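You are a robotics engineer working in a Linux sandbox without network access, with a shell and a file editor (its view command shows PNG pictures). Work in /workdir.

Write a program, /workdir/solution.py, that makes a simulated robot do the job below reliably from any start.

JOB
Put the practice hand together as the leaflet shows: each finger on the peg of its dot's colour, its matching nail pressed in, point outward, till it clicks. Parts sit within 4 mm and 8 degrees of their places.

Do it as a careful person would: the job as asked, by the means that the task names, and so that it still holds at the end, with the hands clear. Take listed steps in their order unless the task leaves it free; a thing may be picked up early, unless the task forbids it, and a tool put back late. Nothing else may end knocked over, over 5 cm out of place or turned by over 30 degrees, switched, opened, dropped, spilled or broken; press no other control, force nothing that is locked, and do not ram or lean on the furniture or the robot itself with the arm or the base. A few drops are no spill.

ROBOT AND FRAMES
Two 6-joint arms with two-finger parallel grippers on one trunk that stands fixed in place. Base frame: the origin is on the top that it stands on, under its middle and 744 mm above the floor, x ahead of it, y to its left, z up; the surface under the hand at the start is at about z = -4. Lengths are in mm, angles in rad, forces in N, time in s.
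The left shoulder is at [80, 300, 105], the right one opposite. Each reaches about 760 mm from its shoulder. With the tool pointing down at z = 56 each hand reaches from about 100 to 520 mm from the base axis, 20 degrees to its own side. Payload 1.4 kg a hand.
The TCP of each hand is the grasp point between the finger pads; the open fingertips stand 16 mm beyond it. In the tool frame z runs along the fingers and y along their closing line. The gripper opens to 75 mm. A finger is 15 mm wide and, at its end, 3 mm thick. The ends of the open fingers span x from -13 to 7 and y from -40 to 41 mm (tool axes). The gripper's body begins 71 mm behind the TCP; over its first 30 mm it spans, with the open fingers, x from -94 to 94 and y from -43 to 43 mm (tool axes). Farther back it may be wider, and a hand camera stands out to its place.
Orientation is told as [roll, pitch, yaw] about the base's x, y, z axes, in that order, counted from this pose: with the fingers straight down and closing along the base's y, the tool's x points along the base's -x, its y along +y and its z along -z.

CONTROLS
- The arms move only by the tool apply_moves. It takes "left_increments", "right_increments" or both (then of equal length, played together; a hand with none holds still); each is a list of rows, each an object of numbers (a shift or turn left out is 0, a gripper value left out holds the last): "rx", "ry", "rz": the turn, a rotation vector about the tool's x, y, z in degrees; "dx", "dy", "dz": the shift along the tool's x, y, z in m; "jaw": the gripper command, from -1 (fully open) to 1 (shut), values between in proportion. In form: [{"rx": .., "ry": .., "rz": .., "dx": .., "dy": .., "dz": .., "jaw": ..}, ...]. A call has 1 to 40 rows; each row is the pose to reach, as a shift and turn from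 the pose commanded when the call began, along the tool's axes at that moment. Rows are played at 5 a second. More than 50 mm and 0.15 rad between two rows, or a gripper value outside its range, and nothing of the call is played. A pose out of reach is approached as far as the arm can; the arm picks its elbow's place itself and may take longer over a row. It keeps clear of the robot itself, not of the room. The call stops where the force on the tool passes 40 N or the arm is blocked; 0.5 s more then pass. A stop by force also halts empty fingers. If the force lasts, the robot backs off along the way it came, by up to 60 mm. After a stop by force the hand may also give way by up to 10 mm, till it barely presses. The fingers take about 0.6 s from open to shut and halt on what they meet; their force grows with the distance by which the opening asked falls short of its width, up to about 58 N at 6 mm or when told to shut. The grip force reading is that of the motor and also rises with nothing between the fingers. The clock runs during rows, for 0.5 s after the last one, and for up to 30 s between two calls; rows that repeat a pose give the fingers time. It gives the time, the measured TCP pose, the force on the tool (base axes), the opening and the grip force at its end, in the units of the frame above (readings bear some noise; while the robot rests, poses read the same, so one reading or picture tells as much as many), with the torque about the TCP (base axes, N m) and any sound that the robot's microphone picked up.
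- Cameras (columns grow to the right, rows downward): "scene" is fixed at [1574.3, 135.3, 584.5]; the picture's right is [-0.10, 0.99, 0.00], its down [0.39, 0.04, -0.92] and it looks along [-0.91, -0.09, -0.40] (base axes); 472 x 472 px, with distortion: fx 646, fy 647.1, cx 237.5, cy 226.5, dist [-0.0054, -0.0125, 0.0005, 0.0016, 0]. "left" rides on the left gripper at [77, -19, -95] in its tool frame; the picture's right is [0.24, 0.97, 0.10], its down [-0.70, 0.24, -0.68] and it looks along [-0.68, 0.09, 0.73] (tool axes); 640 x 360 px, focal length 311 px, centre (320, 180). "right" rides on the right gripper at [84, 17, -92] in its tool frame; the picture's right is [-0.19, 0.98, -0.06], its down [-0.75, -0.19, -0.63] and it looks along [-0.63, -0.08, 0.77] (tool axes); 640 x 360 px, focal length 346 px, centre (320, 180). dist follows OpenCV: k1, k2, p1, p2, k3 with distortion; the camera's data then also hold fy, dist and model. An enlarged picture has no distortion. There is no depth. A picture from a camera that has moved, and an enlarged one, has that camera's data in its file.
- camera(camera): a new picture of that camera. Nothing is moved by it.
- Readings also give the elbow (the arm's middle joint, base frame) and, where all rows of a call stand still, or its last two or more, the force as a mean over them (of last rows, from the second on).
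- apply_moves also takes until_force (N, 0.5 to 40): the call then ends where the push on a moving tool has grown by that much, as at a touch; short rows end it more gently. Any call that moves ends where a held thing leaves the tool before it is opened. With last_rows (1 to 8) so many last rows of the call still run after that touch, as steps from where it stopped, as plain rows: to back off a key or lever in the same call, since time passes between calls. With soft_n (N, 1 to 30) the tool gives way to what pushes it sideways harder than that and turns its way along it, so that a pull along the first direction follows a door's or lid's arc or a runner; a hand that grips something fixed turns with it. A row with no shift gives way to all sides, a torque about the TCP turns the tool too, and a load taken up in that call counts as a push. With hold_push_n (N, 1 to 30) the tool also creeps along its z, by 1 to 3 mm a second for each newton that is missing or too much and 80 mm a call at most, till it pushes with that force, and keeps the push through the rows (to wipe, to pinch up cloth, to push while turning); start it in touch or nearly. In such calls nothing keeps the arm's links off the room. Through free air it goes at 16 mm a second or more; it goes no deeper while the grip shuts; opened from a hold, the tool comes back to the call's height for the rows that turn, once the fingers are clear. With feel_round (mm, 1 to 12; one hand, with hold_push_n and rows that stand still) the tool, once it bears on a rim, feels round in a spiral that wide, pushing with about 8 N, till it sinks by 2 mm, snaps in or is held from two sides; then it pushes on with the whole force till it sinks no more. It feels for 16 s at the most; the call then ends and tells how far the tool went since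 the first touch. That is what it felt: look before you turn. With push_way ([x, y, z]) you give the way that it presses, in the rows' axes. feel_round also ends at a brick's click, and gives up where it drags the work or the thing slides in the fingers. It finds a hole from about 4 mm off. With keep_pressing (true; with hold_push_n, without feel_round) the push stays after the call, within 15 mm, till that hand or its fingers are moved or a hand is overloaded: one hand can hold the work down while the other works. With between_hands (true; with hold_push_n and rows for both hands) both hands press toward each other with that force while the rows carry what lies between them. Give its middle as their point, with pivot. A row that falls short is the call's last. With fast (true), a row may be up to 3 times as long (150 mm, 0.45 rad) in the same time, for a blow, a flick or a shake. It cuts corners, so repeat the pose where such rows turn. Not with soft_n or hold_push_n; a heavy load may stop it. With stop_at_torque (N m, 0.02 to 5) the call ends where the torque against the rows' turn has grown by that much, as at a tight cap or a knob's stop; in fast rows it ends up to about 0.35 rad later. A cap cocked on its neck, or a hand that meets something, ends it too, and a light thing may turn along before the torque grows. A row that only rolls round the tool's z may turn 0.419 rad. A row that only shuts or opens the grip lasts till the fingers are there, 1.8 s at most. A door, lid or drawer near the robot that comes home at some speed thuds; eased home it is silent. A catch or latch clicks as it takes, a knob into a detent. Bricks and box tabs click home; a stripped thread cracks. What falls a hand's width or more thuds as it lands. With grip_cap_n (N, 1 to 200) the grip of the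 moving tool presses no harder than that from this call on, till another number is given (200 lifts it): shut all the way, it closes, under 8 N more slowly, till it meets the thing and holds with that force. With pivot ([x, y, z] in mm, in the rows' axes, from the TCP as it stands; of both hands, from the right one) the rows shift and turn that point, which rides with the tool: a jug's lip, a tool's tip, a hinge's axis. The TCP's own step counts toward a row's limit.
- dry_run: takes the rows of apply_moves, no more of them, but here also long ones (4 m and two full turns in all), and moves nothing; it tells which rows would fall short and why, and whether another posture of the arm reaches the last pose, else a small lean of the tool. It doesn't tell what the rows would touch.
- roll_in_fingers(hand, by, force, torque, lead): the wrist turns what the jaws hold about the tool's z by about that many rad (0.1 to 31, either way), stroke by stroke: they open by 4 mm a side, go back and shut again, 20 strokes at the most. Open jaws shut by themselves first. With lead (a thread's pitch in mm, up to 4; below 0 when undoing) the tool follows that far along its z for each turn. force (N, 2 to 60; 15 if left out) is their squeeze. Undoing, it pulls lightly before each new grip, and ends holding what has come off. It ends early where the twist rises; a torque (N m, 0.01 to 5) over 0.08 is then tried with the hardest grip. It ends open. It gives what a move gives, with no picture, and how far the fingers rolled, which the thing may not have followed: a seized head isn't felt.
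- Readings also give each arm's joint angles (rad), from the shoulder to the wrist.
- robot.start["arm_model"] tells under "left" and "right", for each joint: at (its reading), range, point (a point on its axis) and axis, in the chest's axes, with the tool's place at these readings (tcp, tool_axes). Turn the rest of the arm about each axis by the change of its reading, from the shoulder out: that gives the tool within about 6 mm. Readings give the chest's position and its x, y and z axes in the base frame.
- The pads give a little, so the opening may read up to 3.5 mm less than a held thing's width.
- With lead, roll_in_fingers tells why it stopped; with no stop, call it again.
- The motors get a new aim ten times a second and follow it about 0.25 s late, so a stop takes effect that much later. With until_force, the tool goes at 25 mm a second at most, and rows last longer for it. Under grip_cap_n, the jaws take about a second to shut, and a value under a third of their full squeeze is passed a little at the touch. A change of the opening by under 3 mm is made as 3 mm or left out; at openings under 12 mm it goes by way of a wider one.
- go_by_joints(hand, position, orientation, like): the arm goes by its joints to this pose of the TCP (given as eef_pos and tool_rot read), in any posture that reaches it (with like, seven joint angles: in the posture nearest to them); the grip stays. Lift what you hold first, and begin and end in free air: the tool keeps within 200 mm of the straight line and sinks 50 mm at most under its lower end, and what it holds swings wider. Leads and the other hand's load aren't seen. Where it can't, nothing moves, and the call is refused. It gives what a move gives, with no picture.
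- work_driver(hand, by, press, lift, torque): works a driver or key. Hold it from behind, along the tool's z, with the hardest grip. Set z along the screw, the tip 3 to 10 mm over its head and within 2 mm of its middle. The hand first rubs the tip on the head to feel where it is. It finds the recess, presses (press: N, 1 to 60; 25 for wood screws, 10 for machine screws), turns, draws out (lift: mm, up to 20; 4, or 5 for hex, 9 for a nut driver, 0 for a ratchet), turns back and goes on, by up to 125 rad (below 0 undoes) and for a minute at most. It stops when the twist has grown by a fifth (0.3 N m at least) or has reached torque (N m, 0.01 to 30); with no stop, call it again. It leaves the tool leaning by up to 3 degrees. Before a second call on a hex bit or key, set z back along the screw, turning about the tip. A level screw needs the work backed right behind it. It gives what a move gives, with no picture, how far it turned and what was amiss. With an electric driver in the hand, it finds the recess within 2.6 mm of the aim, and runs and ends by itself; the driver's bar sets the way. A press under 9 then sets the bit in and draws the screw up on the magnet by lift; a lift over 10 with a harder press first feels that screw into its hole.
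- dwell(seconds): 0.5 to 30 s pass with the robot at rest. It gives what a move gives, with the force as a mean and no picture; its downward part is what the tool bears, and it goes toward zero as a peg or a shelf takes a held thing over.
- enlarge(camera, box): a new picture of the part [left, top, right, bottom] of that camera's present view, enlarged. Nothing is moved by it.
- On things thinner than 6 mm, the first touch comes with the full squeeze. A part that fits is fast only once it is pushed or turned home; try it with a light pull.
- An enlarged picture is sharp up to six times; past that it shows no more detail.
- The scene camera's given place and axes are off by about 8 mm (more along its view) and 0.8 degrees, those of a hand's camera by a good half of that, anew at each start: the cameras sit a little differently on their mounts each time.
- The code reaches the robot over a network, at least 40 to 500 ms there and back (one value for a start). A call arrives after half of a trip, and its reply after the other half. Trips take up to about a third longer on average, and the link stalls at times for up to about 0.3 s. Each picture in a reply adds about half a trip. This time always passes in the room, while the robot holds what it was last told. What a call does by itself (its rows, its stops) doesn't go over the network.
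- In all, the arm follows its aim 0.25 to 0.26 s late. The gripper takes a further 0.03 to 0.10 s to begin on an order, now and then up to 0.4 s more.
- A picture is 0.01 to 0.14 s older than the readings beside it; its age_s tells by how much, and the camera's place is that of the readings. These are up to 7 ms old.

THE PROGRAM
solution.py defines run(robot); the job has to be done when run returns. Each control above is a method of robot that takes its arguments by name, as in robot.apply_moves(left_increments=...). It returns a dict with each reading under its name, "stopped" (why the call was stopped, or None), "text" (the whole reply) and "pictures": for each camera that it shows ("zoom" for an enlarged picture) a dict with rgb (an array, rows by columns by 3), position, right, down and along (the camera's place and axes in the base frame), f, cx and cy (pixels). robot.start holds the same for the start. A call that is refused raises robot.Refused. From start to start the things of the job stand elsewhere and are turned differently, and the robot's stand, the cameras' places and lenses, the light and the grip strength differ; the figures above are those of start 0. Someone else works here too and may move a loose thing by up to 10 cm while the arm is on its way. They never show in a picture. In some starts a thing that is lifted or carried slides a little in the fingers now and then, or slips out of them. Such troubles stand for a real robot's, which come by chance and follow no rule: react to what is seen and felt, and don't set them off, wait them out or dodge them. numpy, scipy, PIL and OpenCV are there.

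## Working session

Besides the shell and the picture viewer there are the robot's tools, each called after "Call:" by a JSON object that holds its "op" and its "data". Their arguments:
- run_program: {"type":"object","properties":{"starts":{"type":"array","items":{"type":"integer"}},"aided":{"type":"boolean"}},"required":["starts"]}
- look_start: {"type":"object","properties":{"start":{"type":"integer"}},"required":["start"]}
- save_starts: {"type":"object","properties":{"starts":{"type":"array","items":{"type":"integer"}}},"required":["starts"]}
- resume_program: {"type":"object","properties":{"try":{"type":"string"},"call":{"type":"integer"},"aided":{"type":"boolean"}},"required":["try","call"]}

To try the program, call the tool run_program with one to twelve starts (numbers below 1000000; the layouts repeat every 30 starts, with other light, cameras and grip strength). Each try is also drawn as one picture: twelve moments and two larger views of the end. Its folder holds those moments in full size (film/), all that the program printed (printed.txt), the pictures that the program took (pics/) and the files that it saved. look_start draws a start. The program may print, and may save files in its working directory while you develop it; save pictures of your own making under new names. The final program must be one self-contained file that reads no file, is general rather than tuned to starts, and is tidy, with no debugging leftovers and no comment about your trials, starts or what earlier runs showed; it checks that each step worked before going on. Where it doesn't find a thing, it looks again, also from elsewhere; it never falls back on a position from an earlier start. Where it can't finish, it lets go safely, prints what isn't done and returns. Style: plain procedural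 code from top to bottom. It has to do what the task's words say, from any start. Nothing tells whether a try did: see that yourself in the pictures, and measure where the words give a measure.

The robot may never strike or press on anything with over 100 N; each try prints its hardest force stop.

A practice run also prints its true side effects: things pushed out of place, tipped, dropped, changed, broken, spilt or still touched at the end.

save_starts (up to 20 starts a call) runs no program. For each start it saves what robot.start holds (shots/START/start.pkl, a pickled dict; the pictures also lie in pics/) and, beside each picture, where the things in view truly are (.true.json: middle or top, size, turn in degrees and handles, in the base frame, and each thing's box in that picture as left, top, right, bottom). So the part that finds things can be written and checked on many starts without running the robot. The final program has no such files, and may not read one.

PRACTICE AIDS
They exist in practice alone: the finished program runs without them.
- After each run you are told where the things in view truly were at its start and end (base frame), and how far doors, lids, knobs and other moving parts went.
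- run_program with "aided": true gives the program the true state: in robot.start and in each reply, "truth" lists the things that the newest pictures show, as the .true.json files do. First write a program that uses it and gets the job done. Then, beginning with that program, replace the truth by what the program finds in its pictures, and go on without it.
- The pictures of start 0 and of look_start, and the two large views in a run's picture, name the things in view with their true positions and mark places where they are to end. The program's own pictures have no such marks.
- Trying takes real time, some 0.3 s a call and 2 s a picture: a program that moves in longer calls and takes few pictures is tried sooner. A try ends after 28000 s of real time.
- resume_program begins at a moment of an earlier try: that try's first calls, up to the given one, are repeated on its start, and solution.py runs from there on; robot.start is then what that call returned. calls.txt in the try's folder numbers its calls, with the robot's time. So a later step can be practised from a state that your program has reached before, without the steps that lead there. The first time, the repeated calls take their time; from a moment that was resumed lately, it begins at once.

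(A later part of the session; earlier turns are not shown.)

```bash
cd /workdir/dev/core; cat 50_room.py 55_move.py 60_plan.py
```

```text
# ---------------------------------------------------------------- keeping clear

TALLEST = 285  # till the leaflet is found, the hands stay above this height
GRIPPER = np.array([(x, y, -85, 16) for x in (-80, -55, -30, -5) for y in (-30, 0, 30)]
                   + [(-44, 0, -120, 38), (-44, 0, -165, 42)])  # balls: x, y, z, radius
ROUGH_HAND = np.vstack([GRIPPER, (0, 0, -25, 50), (70, 0, -100, 45)])


def jaw_points(opening):
    """Points on both faces of both jaws, closest together at the tips."""
    cuts = jaw_cuts(opening)
    share = np.interp(np.linspace(0, 1, 15) ** 1.7 * 82, JAW_TIP - cuts[0, :, 0, 2], range(len(JAW)))
    low, part = share.astype(int), (share % 1)[:, None, None]
    cuts = cuts[:, low] * (1 - part) + cuts[:, low + 1] * part
    return np.linspace(cuts[:, :, ::2], cuts[:, :, 1::2], 7).reshape(-1, 3)


@functools.lru_cache(None)
def corners_of(name):
    return np.vstack([piece['corners'] for piece in SHAPES[name][1]])


@functools.lru_cache(None)
def skin_of(name):
    return np.unique(np.vstack([piece['corners'] for piece in SHAPES[name][0]]), axis=0)


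def seat_pose(name):
    parent, local = seat_of(name)
    return rigid(place_of(parent) @ local)


def middle_of(name):
    return (corners_of(name).min(0) + corners_of(name).max(0)) / 2


def held_by(hand):
    return next((name for name in THINGS if THINGS[name]['parent'] == hand), None)


def hand_balls(hand, opening):
    """Balls that fill a hand, in the tool frame."""
    points, stalk = jaw_points(opening), np.linspace(ARMS[hand]['mount'][:3, 3], (-10, 0, -135), 5)
    heels = [(-85, side * (opening / 2 + 15), -62, 20) for side in (-1, 1)]
    return np.vstack([np.c_[points, np.maximum(-0.15 * points[:, 2] - 2, 0)], np.c_[stalk, [19] * 5], heels, GRIPPER])


def present_balls(hand):
    """Balls that fill a hand as it is now, and the part that it holds."""
    name, balls = held_by(hand), hand_balls(hand, ARMS[hand]['opening'])
    if name is None:
        return balls
    skin = moved(local_pose(name), skin_of(name) * size_of(name))
    return np.vstack([balls, np.c_[skin, np.zeros(len(skin))]])


def placed(T, balls):
    return np.c_[moved(T, balls[:, :3]), balls[:, 3]]


def apart(balls, others):
    return (cdist(balls[:, :3], others[:, :3]) - balls[:, 3:] - others[:, 3]).min()


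def arm_balls(hand, q, balls, first=2):
    """The balls of a hand and of its arm from a joint outward, in the world."""
    tool, points, _ = true_skeleton(hand, q)
    links = np.linspace(points[first:4], points[first + 1:5], 6)[2:].reshape(-1, 3)
    return np.vstack([placed(tool, balls), np.c_[links, [45] * len(links)]])


def surroundings(hand, without=(), parked=True):
    """What a hand has to keep clear of: the faces of convex pieces, and the other arm's balls."""
    fixed = [block((50, 50, 0), (42, 42, 75)), block((22, 22, 0), (22, 22, 1000))]
    for arm in ARMS.values():
        foot = arm['foot'] * [1, 1, 0]
        fixed += [block((42, 105, 0), (42, 105, 30)) + foot, block((50, 50, 0), (50, 50, 150)) + foot]
    if 'leaflet' in THINGS:  # it stands with its back to a wall
        fixed.append(moved(place_of('leaflet') @ at(0, 285), block((1000, 200, 0), (1000, 200, 1000))))
    faces = [solid(corners, 'black')['faces'] for corners in fixed]
    for name in THINGS:
        if name not in without and carriers(name)[-1] not in HANDS:
            T = place_of(name)
            faces += [piece['faces'] @ np.linalg.inv(T) * np.linalg.norm(T[:3, 0]) for piece in SHAPES[name][1]]
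    other = other_hand(hand)
    balls = arm_balls(other, ARMS[other]['rest' if parked else 'q'], ROUGH_HAND, 1)
    starts = np.cumsum([0] + [len(piece) for piece in faces[:-1]])
    return dict(faces=np.vstack(faces), starts=starts, balls=balls, floor=BELIEF['floor'])


def gap(room, balls):
    """The least distance from some balls to the surroundings."""
    heights = room['faces'][:, :3] @ balls[:, :3].T + room['faces'][:, 3:]
    gaps = np.vstack([np.maximum.reduceat(heights, room['starts']), balls[:, 2] - room['floor']])
    return min((gaps - balls[:, 3]).min(), apart(room['balls'], balls) - 25)


def clearance(hand, q, room, balls):
    return gap(room, arm_balls(hand, q, balls))


def beyond_work(balls):
    """How far some balls stand out of the part of the table that the robot and the things take up."""
    taken = [arm['foot'][:2] + (x, y) for arm in ARMS.values() for x in (-40, 400) for y in (-40, 40)]
    sides = ConvexHull(taken + BELIEF['table']).equations
    return (balls[:, :2] @ sides[:, :2].T + sides[:, 2] + balls[:, 3:]).max()


def between(hand, a, b, length=34.0, angle=0.125):
    """Postures from a to b, so close that the tool goes no more than a length and an angle."""
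    tools = [skeleton(ARMS[hand], q)[0] for q in np.linspace(a, b, 9)]
    steps = np.array([untwist(np.linalg.solve(A, B)) for A, B in zip(tools, tools[1:])])
    count = 8 * (np.linalg.norm(steps.reshape(-1, 2, 3), axis=2) / [length, angle]).max()
    return list(np.linspace(a, b, int(count) + 2)[1:])


def route(hand, goal):
    """The corners of a free way through the joints to a posture."""
    arm, room, balls = ARMS[hand], surroundings(hand, parked=False), present_balls(hand)
    ends = [arm['q'], goal]
    tools = [true_skeleton(hand, q)[0] for q in ends]
    gaps = [clearance(hand, q, room, balls) for q in ends]
    ways = [[]]
    for lift in (25, 60, 110):
        over = [reach(hand, at(z=lift) @ tool) for tool in tools]
        ways += [way for way in (over[:1], over[1:], over) if all(q is not None for q in way)]
    for lift in (0.2, 0.45, 0.8):
        over = [np.maximum(q - [0, lift, 0, 0, 0, 0], arm['range'][:, 0] + 0.05) for q in ends]
        ways += [over[:1], over[1:], over]
    ways += [[np.r_[q[0], arm['rest'][1:4], q[4:]] for q in ends], [arm['rest']]]
    for spread in np.linspace(0.15, 0.7, 150):
        near = np.linspace(*ends, 5)[[1, 3]] + CHANCE.normal(0, spread, (2, 6))
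        ways.append(list(np.clip(near, arm['range'][:, 0] + 0.05, arm['range'][:, 1] - 0.05)))
    for wanted in (20, 8):
        for way in ways:
            corners = [ends[0]] + way + [goal]
            steps = (q for a, b in zip(corners, corners[1:]) for q in between(hand, a, b, 14, 0.1))
            if all(clearance(hand, q, room, balls) >= min(wanted, *(
                    g - 1 + 1.5 * wanted * abs(q - end).max() for g, end in zip(gaps, ends))) for q in steps):
                return corners[1:]
    raise RuntimeError('no free way for the %s hand' % hand)


def best_posture(hand, costs, *arguments):
    """Search at random for the posture whose costs add up to the least. Gives it and that sum."""
    low, high = (ARMS[hand]['range'] + [0.08, -0.08]).T
    best, least = ARMS[hand]['q'], np.inf
    for spread in np.r_[np.zeros(1500), np.geomspace(0.5, 0.02, 1500)]:
        q = np.clip(CHANCE.normal(best, spread), low, high) if spread else CHANCE.uniform(low, high)
        for total in itertools.accumulate(costs(hand, q, *arguments)):
            if total >= least:
                break
        else:
            best, least = q, total
    return best, least


def view_costs(hand, q, target, distance, here, room, balls):
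    camera = skeleton(ARMS[hand], q)[0] @ ARMS[hand]['mount']
    sight = target - camera[:3, 3]
    yield 8 * (1 - unit(sight) @ camera[:3, :3] @ [0, -0.14, 0.99]) + 2 * (1 + unit(sight)[2])
    yield 5 * np.log(np.linalg.norm(sight) / distance) ** 2 + (np.linalg.norm(camera[:3, 3] - here) < distance / 4)
    yield 0.05 * abs(q - ARMS[hand]['q']).max() + 0.1 * q[4] ** 2
    body, line = arm_balls(hand, q, balls), np.c_[np.linspace(camera[:3, 3], target, 20), np.zeros(20)]
    yield not BELIEF['floor'] and gap(room, line[:14]) < 5
    yield 0 if gap(room, body) > 25 and beyond_work(body) < 100 else np.inf


def vantage(hand, target, distance):
    """A new posture from which the hand's camera looks down at a place as well as it can."""
    here = (place_of(hand) @ ARMS[hand]['mount'])[:3, 3]
    return best_posture(hand, view_costs, target, distance, here, surroundings(hand), present_balls(hand))[0]
# ---------------------------------------------------------------- moving

STIFFNESS = np.array([80.0, 80, 80, 10, 10, 10])  # N m per rad of each joint
LAG = np.array([0, 0.004, 0.005, -0.0055, 0, 0])  # rad by which each joint mostly rests short
EMPTY = 1.0  # shut jaws that read less hold nothing


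def listen(reply):
    SOUNDS.extend(re.findall('snap|pop', str(reply.get('heard'))))
    return reply


def note(reply):
    for hand, arm in ARMS.items():
        arm.update(q=posture(arm, read_tool(reply, hand), stretch=True), opening=reply[hand + '_grip_width'])
    return listen(reply)


def take_command(robot, hand):
    """Make the arm's present pose its command, from which the next rows count."""
    arm = ARMS[hand]
    arm.update(command=arm['q'], halted=False)
    tool = skeleton(arm, arm['q'])[0] @ DOWN
    note(robot.go_by_joints(hand=hand, position=tool[:3, 3].tolist(),
                            orientation=Rotation.from_matrix(tool[:3, :3]).as_euler('xyz').tolist()))


def play(robot, hand, postures, opening=None, **options):
    """Command one posture after the other, and the jaws' opening. Gives the last reply."""
    arm = ARMS[hand]
    for first in range(0, len(postures), 24):
        back, rows = np.linalg.inv(skeleton(arm, arm['command'])[0]), []
        for q in postures[first:first + 24]:
            d = untwist(back @ skeleton(arm, q)[0])
            rows.append(dict(zip(('dx', 'dy', 'dz', 'rx', 'ry', 'rz'), np.r_[d[:3] / 1000, np.degrees(d[3:])].tolist())))
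            if opening is not None:
                rows[-1]['jaw'] = float(1 - 2 * opening / 75)
        reply = note(robot.apply_moves(**{hand + '_increments': rows}, **options))
        arm['command'] = q
        if reply['stopped'] or opening is None and 'out of reach' in reply['text']:
            arm.update(command=arm['q'], halted=True)
            raise RuntimeError('the %s arm stopped: %s' % (hand, reply['stopped'] or 'out of reach'))
    return reply


def go(robot, hand, goal):
    """Go to a posture by a free way."""
    postures = [ARMS[hand]['command']]
    for corner in route(hand, goal):
        postures += between(hand, postures[-1], corner) + [corner]
    play(robot, hand, postures[1:])


def park(robot, hand):
    if abs(ARMS[hand]['q'] - ARMS[hand]['rest']).max() > 0.1:
        go(robot, hand, ARMS[hand]['rest'])


def travel(robot, hand, goal):
    park(robot, other_hand(hand))
    go(robot, hand, goal)


def set_jaws(robot, hand, opening, **options):
    return play(robot, hand, [ARMS[hand]['command']] * 2, opening, **options)


def wake(robot):
    """Read the arms' geometry and raise them, each in its own upright plane."""
    begin_belief()
    for hand, outward in zip(HANDS, (0.2, -0.2)):
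        rest = np.array([outward, -0.25, 0.95, 1.55, 0, 0])
        ARMS[hand] = dict(describe_arm(robot.start, hand), rest=rest, lag=LAG, way_out=None)
    note(robot.start)
    for hand, arm in ARMS.items():
        take_command(robot, hand)
        measure(take_view(robot, hand), [hand])
        set_jaws(robot, hand, 18)
        high = np.r_[arm['q'][0], arm['rest'][1:]]
        play(robot, hand, between(hand, arm['command'], high) + between(hand, high, arm['rest']))
# ---------------------------------------------------------------- choosing grips
# A grip is the tool's pose on a part; a hold is a hand with a grip.

HOVER = 40  # mm above a part or its seat, from where a hand looks and goes straight down
STAND_OFF = 80  # mm from a part in the other hand, from where a hand goes straight in
PITCHES = np.r_[np.arange(-5, 6) * 0.14, np.outer((-1, 1), (0.77, 0.83, 0.87, 0.91, 0.95)).ravel()]


def span(name, grip):
    """How wide a part is between the jaws of a grip."""
    colour, sort = name.split()
    box = np.array((2 * FINGER[colour][1], 33, FINGER_TOP) if sort == 'finger' else (2 * NAIL[colour], 20, 14.6))
    x, y, z = size_of(name) * box * grip[:3, 1]
    return min((np.hypot(x, z) + abs(y)) / (1.001 - grip[1, 1] ** 2), 67)


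def grip_cost(name, grip):
    """How badly a grip serves: it should be square to the part, from above, and near a finger's socket."""
    roll = abs(np.arctan2(grip[0, 2], -grip[2, 2]))
    askew = abs(roll - np.round(roll / (np.pi / 2)) * np.pi / 2) + 1.2 * abs(grip[1, 1])
    off = (moved(grip, (0, 0, 11))[1] + (15 if name.endswith('finger') else 2.5)) / 10
    return 4 * np.arcsin(grip[1, 2]) ** 2 + 4 * askew + 3 * (roll > np.pi / 4) + min(off ** 2, 3)


def grips(name, up=UP):
    """Ways to hold a part whose axes have this way up, roughly the best first: their cost, and the grip."""
    colour, sort = name.split()
    size, face = size_of(name), turn(1, np.round(np.arctan2(up[0], up[2] + 0.2) / (np.pi / 2)) * np.pi / 2)
    if sort == 'finger':
        places = [(-14, 10.5), (-22, 10), (3, 10.5), (8, 10.5), (28 - FINGER[colour][0], 7)]
        skews, sides, sole = np.arange(-3, 4) * 0.26, np.arange(-3, 4) * 0.18, 3.0
    else:
        places, skews, sides, sole = [(-2.5, 7.3), (-15.5, 6.8)], (-0.3, 0, 0.3), np.arange(-4, 5) * 0.18, 0.6
    tools, floor = np.eye(4)[None], (skin_of(name) @ up).min() * size + sole
    for choices in ([at(0, y * size, z * size) @ face for y, z in places], [turn(2, angle) for angle in skews],
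                    [turn(1, angle) for angle in sides], [turn(0, angle) for angle in PITCHES],
                    [at(yaw=way * np.pi / 2) @ DOWN @ at(z=-JAW_TIP) for way in (-1, 1)]):
        tools = (tools[:, None] @ np.array(choices)).reshape(-1, 4, 4)
    for tool in sorted(tools, key=lambda tool: grip_cost(name, tool)):
        shut, wide = (moved(tool, jaw_cuts(opening)[:, 0]) for opening in (15, span(name, tool) + 8))
        bite = ((moved(tool, (0, 0, JAW_TIP)) - shut) @ face[:3, 2]).max(1).min()
        wanted = 7.5 if sort == 'finger' else 4 if abs(face[0, 2]) > 0.5 else max(0.8 + 3 * abs(tool[1, 2]), 1.2)
        sink, fall = -tool[:3, 2] @ face[:3, 2], max(-tool[:3, 2] @ up, 0.1)
        depth = min((wanted - bite) / sink, ((wide @ up).min() - floor) / fall, 6)
        if fall > 0.4 and bite + depth * sink > (-3.5 if sort == 'finger' else -0.6 if up[2] > 0.9 else -2):
            yield grip_cost(name, tool), tool @ at(z=depth)


def tries(tool):
    """How often a hand has gone for this pose before."""
    return sum((abs(tool - other) < [.05, .05, .05, 3]).all() for other in TRIED)


def trouble(hand, tool, room, opening, spare):
    """How awkward it is to come straight down to a pose: 0 if not at all, inf if it cannot be done."""
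    q = reach(hand, tool, 0.06)
    high = None if q is None else reach(hand, at(z=HOVER) @ tool, 0.06)
    if high is None:
        return np.inf
    balls = hand_balls(hand, opening)
    free = min(clearance(hand, q, room, balls), clearance(hand, high, room, balls) - 3)
    slack = abs(q[:, None] - ARMS[hand]['range']).min()
    return np.inf if free < -1 else max(spare - free, 0) + 3 * max(-free, 0) + 4 * max(0.2 - slack, 0) + tries(tool) / 2


def seating(name, hand, grip, room):
    """How awkward it is to seat a part with a hold."""
    cost = grip_cost(name, grip)
    return cost + trouble(hand, seat_pose(name) @ grip, room, span(name, grip) + 2, 0.5) if cost < 2.6 else np.inf


def seatings(name):
    """The three best holds for seating a part, and the cost above which it pays to change to them."""
    rooms, best = {hand: surroundings(hand, riders(name)) for hand in HANDS}, [(np.inf,)] * 3
    for cost, grip in grips(name):
        if cost > min(best[-1][0], 2.6):
            break
        best += [(seating(name, hand, grip, rooms[hand]), hand, grip) for hand in HANDS]
        best = sorted(best, key=lambda option: option[0])[:3]
    if best[0][0] == np.inf:
        raise RuntimeError("no hand can reach the %s's seat" % name)
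    return [option[1:] for option in best if option[0] < np.inf], best[0][0] + (1 if name.endswith('finger') else 2)


def catches(name):
    """The grips by which a hand takes a part from the other: from above, or a pinch of a nail's point."""
    square = [grip for cost, grip in itertools.takewhile(lambda option: option[0] < 3.4, grips(name))
              if abs(grip[0, 1]) > 0.999 and abs(grip[1, 2]) < 0.45 and (cost < 1 or name.endswith('finger'))]
    point = at(0, -12 * size_of(name), 6.8 * size_of(name)) @ turn(0, np.pi / 2)
    return square + [point @ DOWN @ at(z=-JAW_TIP, yaw=yaw) for yaw in (0, np.pi) if name.endswith('nail')]


def side_by_side(name, hand, grip, catch):
    """Is there room on a part for one hand with a grip and the other with a catch?"""
    hands = ((hand, grip), (other_hand(hand), catch))
    return apart(*(placed(tool, np.vstack([hand_balls(owner, span(name, tool) + more) for more in (-4, 2, 8)]))
                   for owner, tool in hands)) > 2.5


def best_pick(name):
    """The hold by which to pick a part up, with a view to what has to follow."""
    here, detour, offers = rigid(place_of(name)), seatings(name)[1], catches(name)
    without = riders(name) + ['holder'] * (THINGS[name]['parent'] == 'holder')
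    rooms, best, least = {hand: surroundings(hand, without) for hand in HANDS}, None, np.inf
    for cost, grip in grips(name, here[2, :3]):
        if cost + min(cost, detour) > least or best and cost > best[0] + 1.5:
            break
        for hand in HANDS:
            total = cost + trouble(hand, here @ grip, rooms[hand], span(name, grip) + 8, 2.5)
            if total < least:
                total += min(seating(name, hand, grip, rooms[hand]), detour)
            if total < least and here[2, 2] < 0.9:
                total += 0 if any(side_by_side(name, hand, grip, catch) for catch in offers) else 3
            if total < least:
                best, least = (cost, hand, grip), total
    if best is None:
        miss(name, 'no hand can take the %s')
    return best[1:]


def free_spot(name, lie, holds):
    """A pose for a part on the bare table between the things that suits all these holds, or None."""
    rooms = {hand: surroundings(hand) for hand in HANDS}
    taken = [arm['foot'][:2] for arm in ARMS.values()] + BELIEF['table']
    sides, things = ConvexHull(taken).equations, dict(rooms[holds[0][0]], floor=-np.inf)
    spots = CHANCE.uniform(np.min(taken, axis=0), np.max(taken, axis=0), (1500, 2))
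    spots = spots[(spots @ sides[:, :2].T + sides[:, 2]).max(1) < -40]
    cost = sum((np.linalg.norm(spots - ARMS[hand]['foot'][:2], axis=1) - 340) ** 2 / 100 for hand, _ in holds)
    cost += 0.1 * np.linalg.norm(spots - place_of(name)[:2, 3], axis=1)
    corners = np.c_[corners_of(name), np.zeros(len(corners_of(name)))]
    poses = (at(x, y, 0, CHANCE.uniform(-np.pi, np.pi)) @ lie for x, y in spots[np.argsort(cost)])
    for T in itertools.islice((T for T in poses if gap(things, placed(T, corners)) > 35), 150):
        if all(trouble(hand, T @ grip, rooms[hand], span(name, grip) + 8, 0.3) < 0.2 for hand, grip in holds):
            return T
    return None


def meeting_costs(giver, q, grip, catch, rooms):
    """A little for the height, and far more for joints near their ends and for too little room."""
    spot, taker = skeleton(ARMS[giver], q)[0] @ np.linalg.inv(grip), other_hand(giver)
    yield (spot[2, 3] / 500) ** 2 + max(abs(spot[1, 3]) - 200, 0) / 200
    postures = []
    for back, (hand, tool) in itertools.product((0, STAND_OFF), ((giver, grip), (taker, catch))):
        arm, tool = ARMS[hand], spot @ tool @ at(z=-back)
        q = posture(arm, tool, stretch=True)
        yield 10 * np.maximum(0.22 + (arm['range'] - q[:, None]) * [1, -1], 0).sum() + max(0.5 - q[2], 0)
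        yield np.linalg.norm((skeleton(arm, q)[0] - tool)[:3, 3]) / 20 if q[2] < 0.1 else 0
        postures.append((hand, q))
    bodies = [arm_balls(hand, q, ROUGH_HAND) for hand, q in postures]
    yield max(20 - apart(bodies[0][-8:], bodies[1]), 20 - apart(bodies[0], bodies[1][-8:]), 0) / 10
    for (hand, _), body in zip(postures, bodies):
        body = np.vstack([body, (*spot[:3, 3], 70)])
        yield max(40 - gap(rooms[hand], body), beyond_work(body) - 85, 0) / 15


def meeting(giver, grip, catch):
    """A pose for a part in the air in which one hand can give it to the other, or None."""
    rooms = {hand: surroundings(hand) for hand in HANDS}
    q, cost = best_posture(giver, meeting_costs, grip, catch, rooms)
    return skeleton(ARMS[giver], q)[0] @ np.linalg.inv(grip) if cost < 1 else None
```

```bash
cd /workdir/dev/core; cat 70_look.py 80_work.py 90_run.py
```

```text
# ---------------------------------------------------------------- looking

LOOKOUTS = [(340, 0), (320, 280), (580, 80), (130, 80), (520, 330), (200, 420), (720, 150)]  # x, y to its side


def close_view(robot, hand, places):
    """A view from where the hand is, sharpest around some places."""
    view = take_view(robot, hand)
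    enlarge_on(robot, view, places, 12)
    return view


def outline_of(name):
    return moved(place_of(name), corners_of(name))


def nearest_hand(place):
    return min(HANDS, key=lambda hand: np.linalg.norm(ARMS[hand]['foot'] - place))


def look_around(robot, hand, target, distance, names):
    """Look at a place from a new side. Gives the names of the things that were seen."""
    if not held_by(hand) and ARMS[hand]['opening'] < 70 and not BELIEF['floor']:
        set_jaws(robot, hand, 75)
    travel(robot, hand, vantage(hand, np.array(target, float), distance))
    view, seen = overview(robot, hand), []
    for name in names:
        if carriers(name)[-1] in HANDS:
            continue
        if (name not in MISSING and doubt_of(view, name) < 12 and measure(view, [name])
                or (name in MISSING or name not in DONE) and find(view, name)):
            seen.append(name)
            if MISSING.pop(name, None) is not None:
                front = corners_of(name)[:, 1] < (0 if name == 'leaflet' else np.inf)
                BELIEF['table'] += list(outline_of(name)[front, :2])
    return seen


def survey(robot):
    """Find the things from high above, then let each arm take its bearings on the board."""
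    wanted, sightings = NAMES[:-len(COLOURS)], dict.fromkeys(HANDS, 0)
    for round_ in range(4):
        for hand, side in zip(HANDS, (1, -1)):
            for k in (2 * round_, 2 * round_ + 1):
                if sightings[hand] < 4 or not all(name in THINGS for name in wanted):
                    x, y = LOOKOUTS[k % len(LOOKOUTS)]
                    sightings[hand] += len(look_around(robot, hand, (x, side * y, 0), 520, wanted))
    if 'board' not in THINGS:
        raise RuntimeError('the board is nowhere to be seen')
    BELIEF['floor'] = 0
    for hand, distance in itertools.product(HANDS[::-1], (340, 260)):
        look_around(robot, hand, place_of('board')[:3, 3], distance, wanted)


def miss(name, why='the %s is not where it was'):
    MISSING.setdefault(name, 0)
    raise RuntimeError(why % name)


def look_for(robot, name):
    """Look once more for a missing thing: first around where it was believed, then all over the table."""
    last = next(place_of(other)[:3, 3] for other in (name, 'holder', 'board') if other in THINGS)
    near = nearest_hand(last)
    looks = [(near, last, 260), (near, last, 340), (other_hand(near), last, 300), (near, last, 200)]
    looks += [(hand, (x, y * side, 0), 400) for hand, side in zip(HANDS, (1, -1)) for x, y in LOOKOUTS[:6]]
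    look = looks[MISSING[name] % len(looks)]
    MISSING[name] += 1
    look_around(robot, *look, sorted(NAMES, key=lambda other: other in PARTS and other in MISSING))
# ---------------------------------------------------------------- picking up and setting down

IN_JAWS = [.2, .1, .2, .005, .005, .005]  # how far a held part creeps between two looks
ON_RIM = {4: 7, 11: 2.5, 18: 1.5}  # N -> mm: a part that stays higher at this push stands on its seat's rim


def aim(hand, tool):
    q = reach(hand, tool, 0.015)
    if q is None:
        raise RuntimeError("a place is out of the %s arm's reach" % hand)
    return q


def approach(robot, hand, goal):
    """Go to hover over a pose."""
    TRIED.append(goal)
    travel(robot, hand, aim(hand, at(z=HOVER) @ goal))
    ARMS[hand]['way_out'] = HOVER * UP


def close_in(robot, hand, goal, distances, within=np.inf):
    """Come straight toward a pose in steps, each making up for what the joints lagged in the last.

    The last step is repeated till the jaws' tips are within so many mm in x, y and z.
    """
    arm = ARMS[hand]
    for distance in distances + distances[-1:] * 4:
        tool = at(*distance * unit(arm['way_out'])) @ goal
        play(robot, hand, between(hand, arm['command'], aim(hand, tool) + arm['lag'], 10))
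        arm['lag'] = np.clip(0.4 * arm['lag'] + 0.6 * (arm['command'] - arm['q']), -0.025, 0.025)
        error = np.linalg.norm(moved(place_of(hand) - tool, (0, 0, JAW_TIP)) / within)
        if distance == distances[-1] and error < 1:
            return
    if error > 3:
        raise RuntimeError('something is in the way of the %s hand' % hand)


def press(robot, hand, goal, place, force):
    """Push straight down at a place, with the tool at a pose. Gives how far above that it stays."""
    arm, q = ARMS[hand], aim(hand, goal)
    lean = force * weight_torque(*true_skeleton(hand, q)[1:], place) / STIFFNESS
    steps = between(hand, arm['command'], q + arm['lag'] + lean, 3 + force / 4)
    play(robot, hand, steps + steps[-1:])
    return (moved(place_of(hand) @ np.linalg.inv(goal), place) - place)[2]


def withdraw(robot, hand):
    """Back straight out, the way that the hand has come in."""
    arm = ARMS[hand]
    way = HOVER * UP if arm['way_out'] is None else arm['way_out']
    steps = (reach(hand, at(*shift) @ place_of(hand), 0.01) for shift in np.linspace(8 * unit(way), way, 6))
    steps = [q + LAG for q in itertools.takewhile(lambda q: q is not None, steps)]
    arm.update(way_out=None, lag=LAG)
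    if steps:
        play(robot, hand, between(hand, arm['command'], steps[0], 12) + steps[1:])


def grip_on(name):
    return np.linalg.inv(local_pose(name))


def check_hold(robot, hand, name):
    """Measure how a part sits in the jaws, in which it may have slid or rolled."""
    view, before = close_view(robot, hand, outline_of(name)), outline_of(name)
    loosen(name, IN_JAWS)
    if not measure(view, [name], least=0.7) or abs(outline_of(name) - before).max() > 1.5:
        if not choose(sharpen(view), name, places_in_jaws(name)):
            miss(name, 'the %s does not show in the jaws')


def grasp(robot, hand, name, grip, doubt, within):
    """From close by: look at a part, close in on it, and shut the jaws."""
    for distances, tolerance in (((HOVER - 10, 24, 18), np.inf), ((9, 4, 0), within)):
        loosen(name, doubt)
        if not measure(close_view(robot, hand, outline_of(name)), [name]):
            miss(name)
        close_in(robot, hand, rigid(place_of(name)) @ grip, distances, tolerance)
    set_jaws(robot, hand, 0)
    if ARMS[hand]['opening'] < EMPTY:
        miss(name, 'the jaws have missed the %s')
    put(name, hand, np.linalg.solve(place_of(hand), rigid(place_of(name))), [1, 1, 1, .1, .05, .05])


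def pick(robot, name, hand, grip):
    set_jaws(robot, hand, span(name, grip) + 8)
    approach(robot, hand, rigid(place_of(name)) @ grip)
    grasp(robot, hand, name, grip, [1.5, 1.5, 0, 0, 0, .03], (1.4, 1.4, 0.6) if name.endswith('nail') else 1.8)
    withdraw(robot, hand)
    check_hold(robot, hand, name)


def set_down(robot, name, hand, spot):
    approach(robot, hand, spot @ grip_on(name))
    if name not in MISSING:
        check_hold(robot, hand, name)
    goal, opening = spot @ grip_on(name), ARMS[hand]['opening']
    close_in(robot, hand, goal, (16, 7, 2), 2.5)
    press(robot, hand, goal, goal[:3, 3], 1)
    set_jaws(robot, hand, opening + 9)
    put(name, None, spot, [2, 2, .3, .02, .02, .05])
    withdraw(robot, hand)
    if not measure(close_view(robot, hand, outline_of(name)), [name], least=0.75):
        miss(name)


def put_aside(robot, name, hand):
    """Lay a held part on the bare table, whichever way up."""
    holds = [(hand, grip_on(name))]
    balls = present_balls(hand)
    hanging = at(z=(balls[:, 2] + balls[:, 3]).max() + 0.5) @ DOWN @ local_pose(name)
    for lie in (lies(name, None)[0], hanging):
        spot = free_spot(name, lie, holds)
        if spot is not None:
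            return set_down(robot, name, hand, spot)
    raise RuntimeError('there is no room to set the %s down' % name)


def hand_over(robot, name, giver, catch, spot):
    taker = other_hand(giver)
    set_jaws(robot, taker, span(name, catch) + 8)
    travel(robot, giver, aim(giver, spot @ grip_on(name)))
    check_hold(robot, giver, name)
    if not side_by_side(name, giver, grip_on(name), catch):
        raise RuntimeError('the %s has slid in the jaws' % name)
    goal = rigid(place_of(name)) @ catch
    go(robot, taker, aim(taker, goal @ at(z=-STAND_OFF)))
    ARMS[taker]['way_out'] = -STAND_OFF * goal[:3, 2]
    close_in(robot, taker, goal, (60, HOVER))
    grasp(robot, taker, name, catch, [1.5, 1.5, 1.5, .02, .02, .02], 0.9)
    set_jaws(robot, giver, ARMS[giver]['opening'] + 10)
    ARMS[taker]['way_out'], ARMS[giver]['way_out'] = None, -STAND_OFF * place_of(giver)[:3, 2]
    withdraw(robot, giver)
    check_hold(robot, taker, name)


def change_grip(robot, name, hand, goals):
    """Get a held part nearer to one of some holds: set it down upright, or give it to the other hand."""
    grip, taker = grip_on(name), other_hand(hand)
    for holds in [[(hand, grip), goal] for goal in goals] + [[(hand, grip)]] if grip[2, 2] < -0.5 else []:
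        spot = free_spot(name, lies(name, None)[0], holds)
        if spot is not None:
            return set_down(robot, name, hand, spot)
    room = surroundings(taker)
    offers = sorted(catches(name), key=lambda catch: min(seating(name, taker, catch, room), grip_cost(name, catch) + 2))
    for catch in itertools.islice((catch for catch in offers if side_by_side(name, hand, grip, catch)), 6):
        spot = meeting(hand, grip, catch)
        if spot is not None:
            return hand_over(robot, name, hand, catch, spot)
    return put_aside(robot, name, hand)


# ---------------------------------------------------------------- fitting

def seat_error(name):
    """How far a part is shifted and turned from its seat."""
    if THINGS[name]['parent'] != seat_of(name)[0]:
        return np.full(6, np.inf)
    return abs(untwist(np.linalg.solve(seat_of(name)[1], local_pose(name))))


def stands_in_seat(name):
    return (seat_error(name) < [3, 3, 9, .25, .25, .15]).all()


def sits_home(name):
    return (seat_error(name) < [2.5, 2.5, 2.2, .1, .1, .1]).all()


def clicks():
    return SOUNDS.count('snap') - SOUNDS.count('pop')


def look_at_board(robot, hand, name):
    """Measure a part together with the board and all on it, which may have been nudged."""
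    for other in {name, *riders('board')}:
        play_in_seat = [.2, .2, .1, .002, .02, .01] if 'finger' in other else [.1, .1, .1, .005, .005, .005]
        loosen(other, {None: [1, 1, 0, 0, 0, .01], hand: IN_JAWS}.get(THINGS[other]['parent'], play_in_seat))
    view = close_view(robot, hand, np.vstack([outline_of(name), seat_pose(name)[:3, 3]]))
    seen = measure(view, dict.fromkeys([name] + riders('board')))
    if seat_of(name)[0] not in seen:
        MISSING.setdefault('board', 0)
        miss(seat_of(name)[0])
    if name not in seen and name != held_by(hand):
        miss(name)


def press_in(robot, hand, name, goal):
    """Press harder and harder till a finger is down or a nail clicks, and ease off. Did it go down?"""
    nail, before, seat = name.endswith('nail'), clicks(), seat_pose(name)[:3, 3]
    for force in (0, 4, 11, 18, 24) + (29,) * (not held_by(hand)):
        height = press(robot, hand, goal, seat, force)
        if held_by(hand) and height > ON_RIM.get(force, np.inf) and clicks() == before:
            return False
        if clicks() > before if nail else force > 4 and height < 0.5:
            break
    return press(robot, hand, goal, seat, 3 if nail else 1) < 3 or clicks() > before


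def confirm(robot, hand, name):
    """Leave a part in its seat and see that it is home. A nail must have clicked."""
    withdraw(robot, hand)
    set_jaws(robot, hand, 50)
    put(name, *seat_of(name), [.7, .7, 1, .02, .03, .03])
    look_at_board(robot, hand, name)
    if not (clicks() > sum(part.endswith('nail') for part in DONE) if name.endswith('nail') else sits_home(name)):
        raise RuntimeError('the %s is not home yet' % name)
    DONE.add(name)


def insert(robot, name, hand):
    nail, goal = name.endswith('nail'), seat_pose(name) @ grip_on(name)
    rim = size_of(name) * (TAB_LENGTH if nail else PEG_HEIGHT)
    stray = at(*CHANCE.normal(0, min(0.25 * tries(goal), 1), 2))
    approach(robot, hand, goal)
    check_hold(robot, hand, name)
    for heights, within in (((rim + 16, rim + 10), np.inf), ((rim + 6, rim + 3, rim + 1), (0.6, 0.6, 3))):
        look_at_board(robot, hand, name)
        goal = stray @ seat_pose(name) @ grip_on(name)
        close_in(robot, hand, goal, heights, within)
    if not press_in(robot, hand, name, goal):
        raise RuntimeError('the %s has not gone into its seat' % name)
    set_jaws(robot, hand, ARMS[hand]['opening'] + (8 if nail else 4.5))
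    put(name, *seat_of(name), IN_JAWS)
    confirm(robot, hand, name)


def push_home(robot, name, hand, grip):
    """Press from above on a part that stands in its seat but is not home."""
    top = size_of(name) * np.array([0, -1, NAIL_TOP if name.endswith('nail') else FINGER_TOP - 1])
    tool = at(*top - moved(grip, (0, 0, JAW_TIP))) @ grip
    set_jaws(robot, hand, 50)
    approach(robot, hand, seat_pose(name) @ tool)
    look_at_board(robot, hand, name)
    set_jaws(robot, hand, 3)
    goal, proud = seat_pose(name) @ tool, seat_error(name)[2]
    close_in(robot, hand, goal, (proud + 14, proud + 7, proud + 3), (0.8, 0.8, 3))
    press_in(robot, hand, name, goal)
    confirm(robot, hand, name)
# ---------------------------------------------------------------- the job

PATIENCE = 60  # for each part: a step uses one of it, a step that goes wrong four


def recover(robot):
    """After a step went wrong: note what has slipped out of the hands, and back them out."""
    for hand, arm in ARMS.items():
        name = held_by(hand)
        if name and arm['opening'] < EMPTY:
            put(name, None, at(*place_of(name)[:2, 3]), ON_TABLE)
            MISSING.setdefault(name, 0)
        if arm['halted'] or arm['way_out'] is not None:
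            withdraw(robot, hand)
        if arm['halted']:
            take_command(robot, hand)


def attempt(robot, step, *arguments):
    """Take a step, and tell whether it worked."""
    try:
        recover(robot)
        step(robot, *arguments)
    except (RuntimeError, robot.Refused) as setback:
        print(setback)
        return False
    return True


def advance(robot, name):
    """Take the next step that brings a part nearer to its seat."""
    for hand in HANDS:
        if held_by(hand) in MISSING or held_by(hand) not in (None, name):
            return put_aside(robot, held_by(hand), hand)
    for needed in ('board', seat_of(name)[0], name):
        if needed in MISSING:
            return look_for(robot, needed)
    hand, (holds, detour) = THINGS[name]['parent'], seatings(name)
    if stands_in_seat(name):
        return push_home(robot, name, *holds[0])
    if hand not in HANDS:
        return pick(robot, name, *best_pick(name))
    if seating(name, hand, grip_on(name), surroundings(hand)) < detour + 0.7:
        return insert(robot, name, hand)
    return change_grip(robot, name, hand, holds)


def inspect(robot):
    """Look the finished hand over, and take back what does not show in its seat."""
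    for name in PARTS:
        loosen(name, [.5, .5, 1.5, .02, .02, .02] if name.endswith('finger') else IN_JAWS)
    middle = np.mean([seat_pose(name)[:3, 3] for name in PARTS], axis=0)
    unseen = set(PARTS)
    for distance in (230, 260, 300):
        if unseen:
            unseen -= set(look_around(robot, nearest_hand(middle), middle, distance, ['board'] + PARTS))
    DONE.difference_update(name for name in PARTS if name in unseen or not sits_home(name))


def assemble(robot):
    """Fit the parts in the leaflet's order, each till it is done or the patience with it ends."""
    patience = dict.fromkeys(PARTS, PATIENCE)
    while len(DONE) < len(PARTS):
        name = next(part for part in PARTS if part not in DONE)
        if patience[name] <= 0:
            return False
        patience[name] -= 1 if attempt(robot, advance, name) else 4
        DONE.difference_update([part for part in DONE if not stands_in_seat(part)])
    return True


def stand_back(robot):
    for hand in HANDS:
        if held_by(hand):
            put_aside(robot, held_by(hand), hand)
    for hand in HANDS:
        park(robot, hand)


def run(robot):
    wake(robot)
    if any(attempt(robot, survey) for _ in range(3)):
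        for _ in range(3):
            if not assemble(robot) or attempt(robot, inspect) and len(DONE) == len(PARTS):
                break
    if not any(attempt(robot, stand_back) for _ in range(4)):
        print('Not done: the hands are not clear.')
    if len(DONE) < len(PARTS):
        print('Not done:', ', '.join(name for name in PARTS if name not in DONE))
    else:
        print('The practice hand is together.')
```

```bash
cd /workdir/dev; cat sub.py mk.py t_rec.py t_dev.py; cat sum.sh L.sh tp.sh; ls; ls /workdir; ls /workdir/tries 2>/dev/null | tail -20; nproc
```

```text
def sub(f,a,b):
    import glob
    f=glob.glob('/workdir/dev/core/%s*'%f)[0] if f[0].isdigit() else f
    s=open(f).read(); assert s.count(a)==1,(f,a,s.count(a)); open(f,'w').write(s.replace(a,b))
import sys, glob
def source(tail=()):
    parts=[open(f).read().strip('\n') for f in sorted(glob.glob('/workdir/dev/core/*.py'))+['/workdir/dev/'+t for t in tail]]
    return '\n\n\n'.join(parts)+'\n'
def load(tail=()):
    import types
    open('/tmp/sol.py','w').write(source(tail))
    m=types.ModuleType('sol'); exec(compile(source(tail),'/tmp/sol.py','exec'),m.__dict__); return m
if __name__=='__main__':
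    open('/workdir/solution.py','w').write(source(sys.argv[1:]))
import pickle, time, traceback
_REC=dict(n=0,truth={},calls=[],snaps=[],clock=0)
_LOG=open('log.txt','w')
np.set_printoptions(precision=2,suppress=True,linewidth=220)
import builtins
def log(*a): builtins.print('%4d %6.1f'%(_REC['n'],_REC['clock']),*a,file=_LOG,flush=True)
class _Rec:
    def __init__(s,r):
        s.r=r; s.start=r.start; s.Refused=r.Refused
        for t in r.start.get('truth',[]): _REC['truth'][t['name']]=dict(t,n=0)
    def __getattr__(s,k):
        def call(**kw):
            if _REC['n']>_REC.get('limit',1400): raise KeyError('dev limit')
            _REC['n']+=1; r=getattr(s.r,k)(**kw); _REC['clock']=r.get('clock',_REC['clock'])
            for t in r.get('truth') or []: _REC['truth'][t['name']]=dict(t,n=_REC['n'])
            for c,p in r.get('pictures',{}).items(): p['file']='%03d_%s.png'%(_REC['n'],c)
            _REC['calls'].append((_REC['n'],k,kw,{a:b for a,b in r.items() if a!='pictures'}))
            extra=[l for l in r['text'].split('\n') if k in('apply_moves','dwell','go_by_joints') and l.strip() and not l.startswith(('left','right','clock','chest','head','stops so'))]
            if extra or r['stopped']: log('TEXT',extra,r['stopped'])
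            return r
        return call
_develop,_sharpen,_measure,_find,_fit,_play=develop,sharpen,measure,find,fit,play
def develop(p): return dict(_develop(p),file=p.get('file'))
def _strip(ps): return [{k:v for k,v in p.items() if k!='rgb'} for p in ps]
def sharpen(v): v['tiles']=_strip(v['pictures']); return _sharpen(v)
def _snap(kind,v,args):
    _REC['snaps'].append(dict(n=_REC['n'],kind=kind,args=args,truth=dict(_REC['truth']),state=pickle.dumps((ARMS,THINGS,BELIEF,MISSING,DONE)),
        view=dict(hand=v['hand'],pictures=v.get('tiles') or _strip(v['pictures']),big='tiles' in v)))
def d6(T): return untwist(T)*[1,1,1,57.3,57.3,57.3]
def fit(*a,**k):
    r=_fit(*a,**k); _REC['sh']={**_REC.get('sh',{}),**r[2]}; return r
def _sh(): return ' '.join('%s:%d'%(n[:2]+n.split()[-1][0],100*s) for n,s in _REC['sh'].items())
def measure(v,names,*a,**k):
    _snap('measure',v,(list(names),a,k)); _REC['sh']={}; n=list(names)[0]; C=camera_pose(v); P=local_pose(n) if n in THINGS else None
    r=_measure(v,names,*a,**k)
    if 'tiles' not in v or _REC['sh']: log('  measure',v['hand'][0],_sh(),'' if n in r else 'NOT '+n,'cam',d6(np.linalg.inv(C)@camera_pose(v))[:3].round(1),'' if P is None else d6(np.linalg.inv(P)@local_pose(n)).round(1))
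    return r
def find(v,name,*a,**k):
    _snap('find',v,name); _REC['sh']={}; r=_find(v,name,*a,**k)
    if r or _REC['sh']: log('  find',v['hand'][0],name,r,_sh(),(THINGS[name]['parent'],d6(rigid(place_of(name))).round()) if r else '')
    return r
def play(robot,hand,postures,*a,**k):
    try: return _play(robot,hand,postures,*a,**k)
    finally:
        if _REC['calls']: _REC['calls'][-1][3].update(hand=hand,cmd=postures[-1],q=ARMS[hand]['q'],tool=place_of(hand))
def _save():
    pickle.dump({k:_REC[k] for k in('calls','snaps')},open('trace.pkl','wb'))
_close_in,_press,_run,_print,_choose=close_in,press,run,print,choose
def print(*a): log('PRINT',*a)
def err(hand,goal,h=0):
    T=place_of(hand); return (moved(T,(0,0,14))-moved(goal,(0,0,14))-h).round(1),d6(np.linalg.inv(goal)@T)[3:].round(1)
def close_in(robot,hand,goal,heights,*w):
    n=_REC['n']; a=ARMS[hand]; h=heights[-1]
    try: _close_in(robot,hand,goal,heights,*w)
    finally: log('  lower %.1f'%h,'+%d'%(_REC['n']-n-len(heights)),*err(hand,goal,h*unit(a['way_out'])),'lag',((a['command']-a['q'])*1000).round())
def press(robot,hand,goal,place,force):
    z=_press(robot,hand,goal,place,force); r=_REC['calls'][-1][3]; n=held_by(hand)
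    log('  press',force,'%.1f'%z,*err(hand,goal),'F',r.get(hand+'_wrist_force'),r[hand+'_grip_width'],r.get('heard') or '','rel',d6(np.linalg.inv(seat_pose(n))@rigid(place_of(n))).round(1) if n else ''); return z
def _g(g): return '%s p%d r%d k%d %s'%(moved(g,(0,0,JAW_TIP)).round(1),np.degrees(np.arcsin(np.clip(g[1,2],-1,1))),np.degrees(np.arctan2(g[0,2],-g[2,2])),np.degrees(g[1,1]),'rt'[int(g[1,0]<0)])
def choose(v,name,*a):
    if held_by(v['hand'])!=name: return _choose(v,name,*a)
    _snap('choose',v,name); r=_choose(v,name,*a); log('  choose',name,r,_g(grip_on(name))); return r
def _wrap(k,show):
    f=globals()[k]
    def g(robot,*a):
        _REC['snaps'].append(dict(n=_REC['n'],kind='plan',args=(k,)+a,state=pickle.dumps((ARMS,THINGS,BELIEF,MISSING,DONE))))
        log('STEP',k,*show(*a)); return f(robot,*a)
    globals()[k]=g
_wrap('pick',lambda n,h,g:(n,h,_g(g),THINGS[n]['parent']))
_wrap('insert',lambda n,h:(n,h,_g(grip_on(n))))
_wrap('push_home',lambda n,h,g:(n,h,seat_error(n)))
_wrap('set_down',lambda n,h,s:(n,h,_g(grip_on(n)),d6(s).round()))
_wrap('hand_over',lambda n,h,c,s:(n,h,_g(grip_on(n)),'->',_g(c),s[:3,3].round()))
_wrap('look_for',lambda n:(n,MISSING[n]))
_wrap('inspect',lambda:())
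_confirm=confirm
def confirm(robot,hand,name):
    _confirm(robot,hand,name); log('SEATED',name,d6(np.linalg.inv(seat_of(name)[1])@local_pose(name)).round(1),clicks())
def run(robot):
    t=time.time()
    try: _run(_Rec(robot))
    except Exception: log('CRASH',traceback.format_exc()); _print('CRASH')
    log('END %.0f s'%(time.time()-t)); _print(len(DONE),'done',_REC['n'],'calls %.0f s'%(time.time()-t)); _save()
for d in "$@"; do echo "== $d $(grep STEP runs/$d/log.txt | awk '{k=substr($5,1,1) substr($6,1,1); s=($4=="pick")?toupper(substr($7,1,1)):($4=="hand_over")?"h":($4=="look_for")?"?":($4=="push_home")?"v":($4=="set_down")?"_":($4=="insert")?"i":"I"; if(k!=p && $4!="look_for"){printf " %s:",k;p=k}; printf "%s",s}')"; grep -E "PRINT|TEXT|CRASH|NOT" runs/$d/log.txt | grep -v -E "heard: snap'|is together" | sed -E "s/ +/ /g; s, cam .*,," | cut -c1-${W:-130} | head -${N:-12}; done
L () 
{ 
    awk -v a=$2 -v b=$3 '$1>=a && $1<=b' runs/$1/log.txt | sed -E 's/ +/ /g; s/\[ /[/g; s/-0\. /0 /g; s/ 0\. / 0 /g' | cut -d' ' -f2,4- | cut -c1-${4:-150}
}
export OMP_NUM_THREADS=1; (python3 dev/smoke.py ${A:-$(seq 0 14)} > /tmp/a.txt 2>&1 & sleep 1; python3 dev/smoke.py ${B:-$(seq 15 29)} > /tmp/b.txt 2>&1; wait); cat /tmp/a.txt /tmp/b.txt
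C10.pkl
C7.pkl
K10.pkl
L.sh
P.pkl
calls.py
core
core_v1
core_v2
core_v3
edge.py
fake.py
gt.py
ident.py
k.py
kin.py
leaf.pkl
mk.py
mont.py
off.py
ortho.py
palm.npy
pl.py
plot.py
pr.py
shapes.py
smoke.py
sub.py
sum.sh
t.py
t_dev.py
t_drag.py
t_drop.py
t_ins.py
t_rec.py
t_survey.py
t_top.py
tc.py
tc2.py
td.py
th.py
tk.py
tl.py
tm.py
tm2.py
tn.py
tn2.py
tp.py
tp.sh
tr.py
ts.py
tv.py
viz.py
x0.py
x1.py
x2.py
dev
pics
runs
shots
solution.py
start0
2
```

```bash
cd /workdir/dev; cat tc2.py; echo ------; cat tk.py; echo ------; cat tm.py; echo -----; cat ts.py; echo -----; cat tv.py
```

```text
import pickle,numpy as np,mk,cv2
S=mk.load(); np.set_printoptions(precision=2,suppress=True,linewidth=200)
D=pickle.load(open('/tmp/c1.pkl','rb'))+pickle.load(open('/tmp/c2.pkl','rb'))
D=[d for d in D if d[2]!='leaflet']
key=[d[3]+'/'+d[2].split()[-1] for d in D]; keys=sorted(set(key))
X=np.vstack([S.tones(d[5])-(d[4]-S.TONE[0])*[.5,.3,1] for d in D]); G=np.concatenate([[keys.index(k)]*len(d[5]) for k,d in zip(key,D)])
RGB=np.vstack([d[5] for d in D]); TB=np.vstack([np.tile(d[4]-(d[4]-S.TONE[0])*[.5,.3,1],(len(d[5]),1)) for d in D]); I=np.concatenate([[i]*len(d[5]) for i,d in enumerate(D)])
if __name__=='__main__':
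    im=np.full((800,1600,3),255,np.uint8); rng=np.random.default_rng(0)
    idx=rng.permutation(np.concatenate([rng.permutation(np.flatnonzero(G==g))[:6000 if 'skin/f' in keys[g] else 1500] for g in range(len(keys))]))
    for i in idx:
        c=S.PAINT[keys[G[i]].split('/')[0]]; a,b,l=X[i]
        cv2.circle(im,(int(400+a*230),int(480-b*300)),1,c,-1)
        if keys[G[i]].split('/')[0] in('skin','slot','red','yellow'): cv2.circle(im,(int(800+(l-1.6)*400),int(480-b*300)),1,c,-1)
    for a,b,l in np.vstack([S.TONE,S.tones(np.array([S.PAINT[c] for c in S.COLOURS])*.85+55)]): cv2.drawMarker(im,(int(400+a*230),int(480-b*300)),(0,200,0),0,12,2); cv2.drawMarker(im,(int(800+(l-1.6)*400),int(480-b*300)),(0,200,0),0,12,2) if a>.3 else 0
    cv2.imwrite('/workdir/pics/m.png',im[...,::-1]); print({k:int((G==g).sum()) for g,k in enumerate(keys)})
------
# crops around a thing's true place with the kinds map: tk.py RUN "truth name" n...
import sys,cv2,numpy as np
from tr import *
t=trace(sys.argv[1]); ims=[]
pal=np.array(list(S.PAINT.values())+[(0,0,0)],np.uint8)
for n in map(int,sys.argv[3:]):
    sn=[s for s in t['snaps'] if s['n']==n and s['kind']!='plan' and s['view']['big']][0]; v=restore(t,sn)
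    tr_=[x for k,x in sn['truth'].items() if sys.argv[2] in k][0]; p=v['pictures'][0]
    c=S.moved(np.linalg.inv(S.camera_pose(v)),np.r_[tr_['centre'][:2],12]); uv=S.pixels(p,c); z=320/(130*p['f']/c[2])
    M=np.c_[z*np.eye(2),160-z*uv]
    ims+=[np.vstack([cv2.warpAffine(i,M,(320,320),flags=cv2.INTER_NEAREST) for i in (p['rgb'],pal[v['kinds']])])]
cv2.imwrite('/workdir/pics/m.png',np.hstack(ims)[...,::-1])
------
# replay close measurements: share of the first name; tm.py out.pkl RUN...
import sys,pickle
from tr import *
out={}
for d in sys.argv[2:]:
    t=trace(d)
    for sn in t['snaps']:
        if sn['kind']!='measure' or sn['view']['big']: continue
        names=sn['args'][0]
        if names[0] not in S.PARTS or len(names)>1: continue
        v=restore(t,sn); n=names[0]; x,cov,sh=S.fit(v,names,min(S.doubt_of(v,n),25))
        key={'teal':'middle','blue':'ring','yellow':'index','purple':'little','red':'thumb'}[n.split()[0]] if 'finger' in n else n.split()[0]+' false'
        tr_=[a for k,a in sn['truth'].items() if key in k and a['n']>=sn['n']-1]; T=S.rigid(S.place_of(n,x))
        out[d,sn['n']]=(n,S.THINGS[n]['parent'] in S.HANDS,sh.get(n,0),np.degrees(np.arccos(np.clip(T[2,2],-1,1)))-tr_[0]['tilt'] if tr_ else np.nan)
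pickle.dump(out,open(sys.argv[1],'wb'))
-----
# replay the survey views of runs through the present finder
from tr import *
import sys,time
TR={'board':'practice hand board','holder':'nail holder','leaflet':'leaflet','teal finger':'practice middle finger','blue finger':'practice ring finger','yellow finger':'practice index finger','purple finger':'practice little finger','red finger':'practice thumb'}
for d in sys.argv[1:]:
    t=trace(d); end=next(s['n'] for s in t['snaps'] if s['kind']=='plan'); t0=time.time()
    sns={s['n']:s for s in t['snaps'][::-1] if s['n']<=end and s['kind']!='plan'}; state=None; out=[]
    truth=sns[max(sns)]['truth']
    for n in sorted(sns):
        sn=sns[n]; big=sn['view']['big']; v=restore(t,dict(sn,view=dict(sn['view'],big=False)))
        if state is None: S.begin_belief()
        else:
            for D,x in zip((S.THINGS,S.BELIEF,S.MISSING),pickle.loads(state)): D.clear(); D.update(x)
        h=v['hand']; S.restart(S.BELIEF['slot'][h][S.WOBBLE],S.WOBBLE_SPREAD)
        if big or S.ARMS[h]['opening']>70: j=S.measure(dict(v,pictures=v['pictures'][:1]),[h])
        if big:
            S.travel=S.set_jaws=S.vantage=lambda *a:None; S.overview=lambda r,h:S.sharpen(v)
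            seen=S.look_around(None,h,(0,0,0),0,S.NAMES[:8]); s=h[0]+('' if j else '!')+':'
            for k in seen:
                T=truth.get(TR[k]); e=np.linalg.norm(S.moved(S.place_of(k),S.middle_of(k))[:2]-np.array(T['centre'])[:2]) if T else 0
                s+=(k[0].upper() if ' ' not in k else k[0])+('(%d)'%e if e>25 else '')
            out.append(s)
        state=pickle.dumps((S.THINGS,S.BELIEF,S.MISSING))
    print(d[-2:],' '.join(out),[k for k in S.NAMES[:8] if k in S.MISSING],'%.0fs'%(time.time()-t0),[S.unknowns(h)[S.LENS][:3].round().tolist() for h in S.HANDS],flush=True)
-----
# overlays after the fit: tv.py RUN:n ...
import sys,os
from tr import *
if os.path.exists('/workdir/pics/m.png'): os.remove('/workdir/pics/m.png')
ims=[]
for a in sys.argv[1:]:
    d,n=a.split(':'); t=trace(d); sn=snap(t,int(n)); v=restore(t,sn); names=sn['args'][0]
    x,cov,sh=S.fit(v,names,min(max(S.doubt_of(v,k) for k in names),25)); S.BELIEF['x']=x; print(a,{k:round(float(s),2) for k,s in sh.items()})
    ims.append(viz.overlay(S,v,names,1))
mont(ims,'/workdir/pics/m.png',2 if len(ims)<5 else 3,1 if len(ims)<5 else .8)
```

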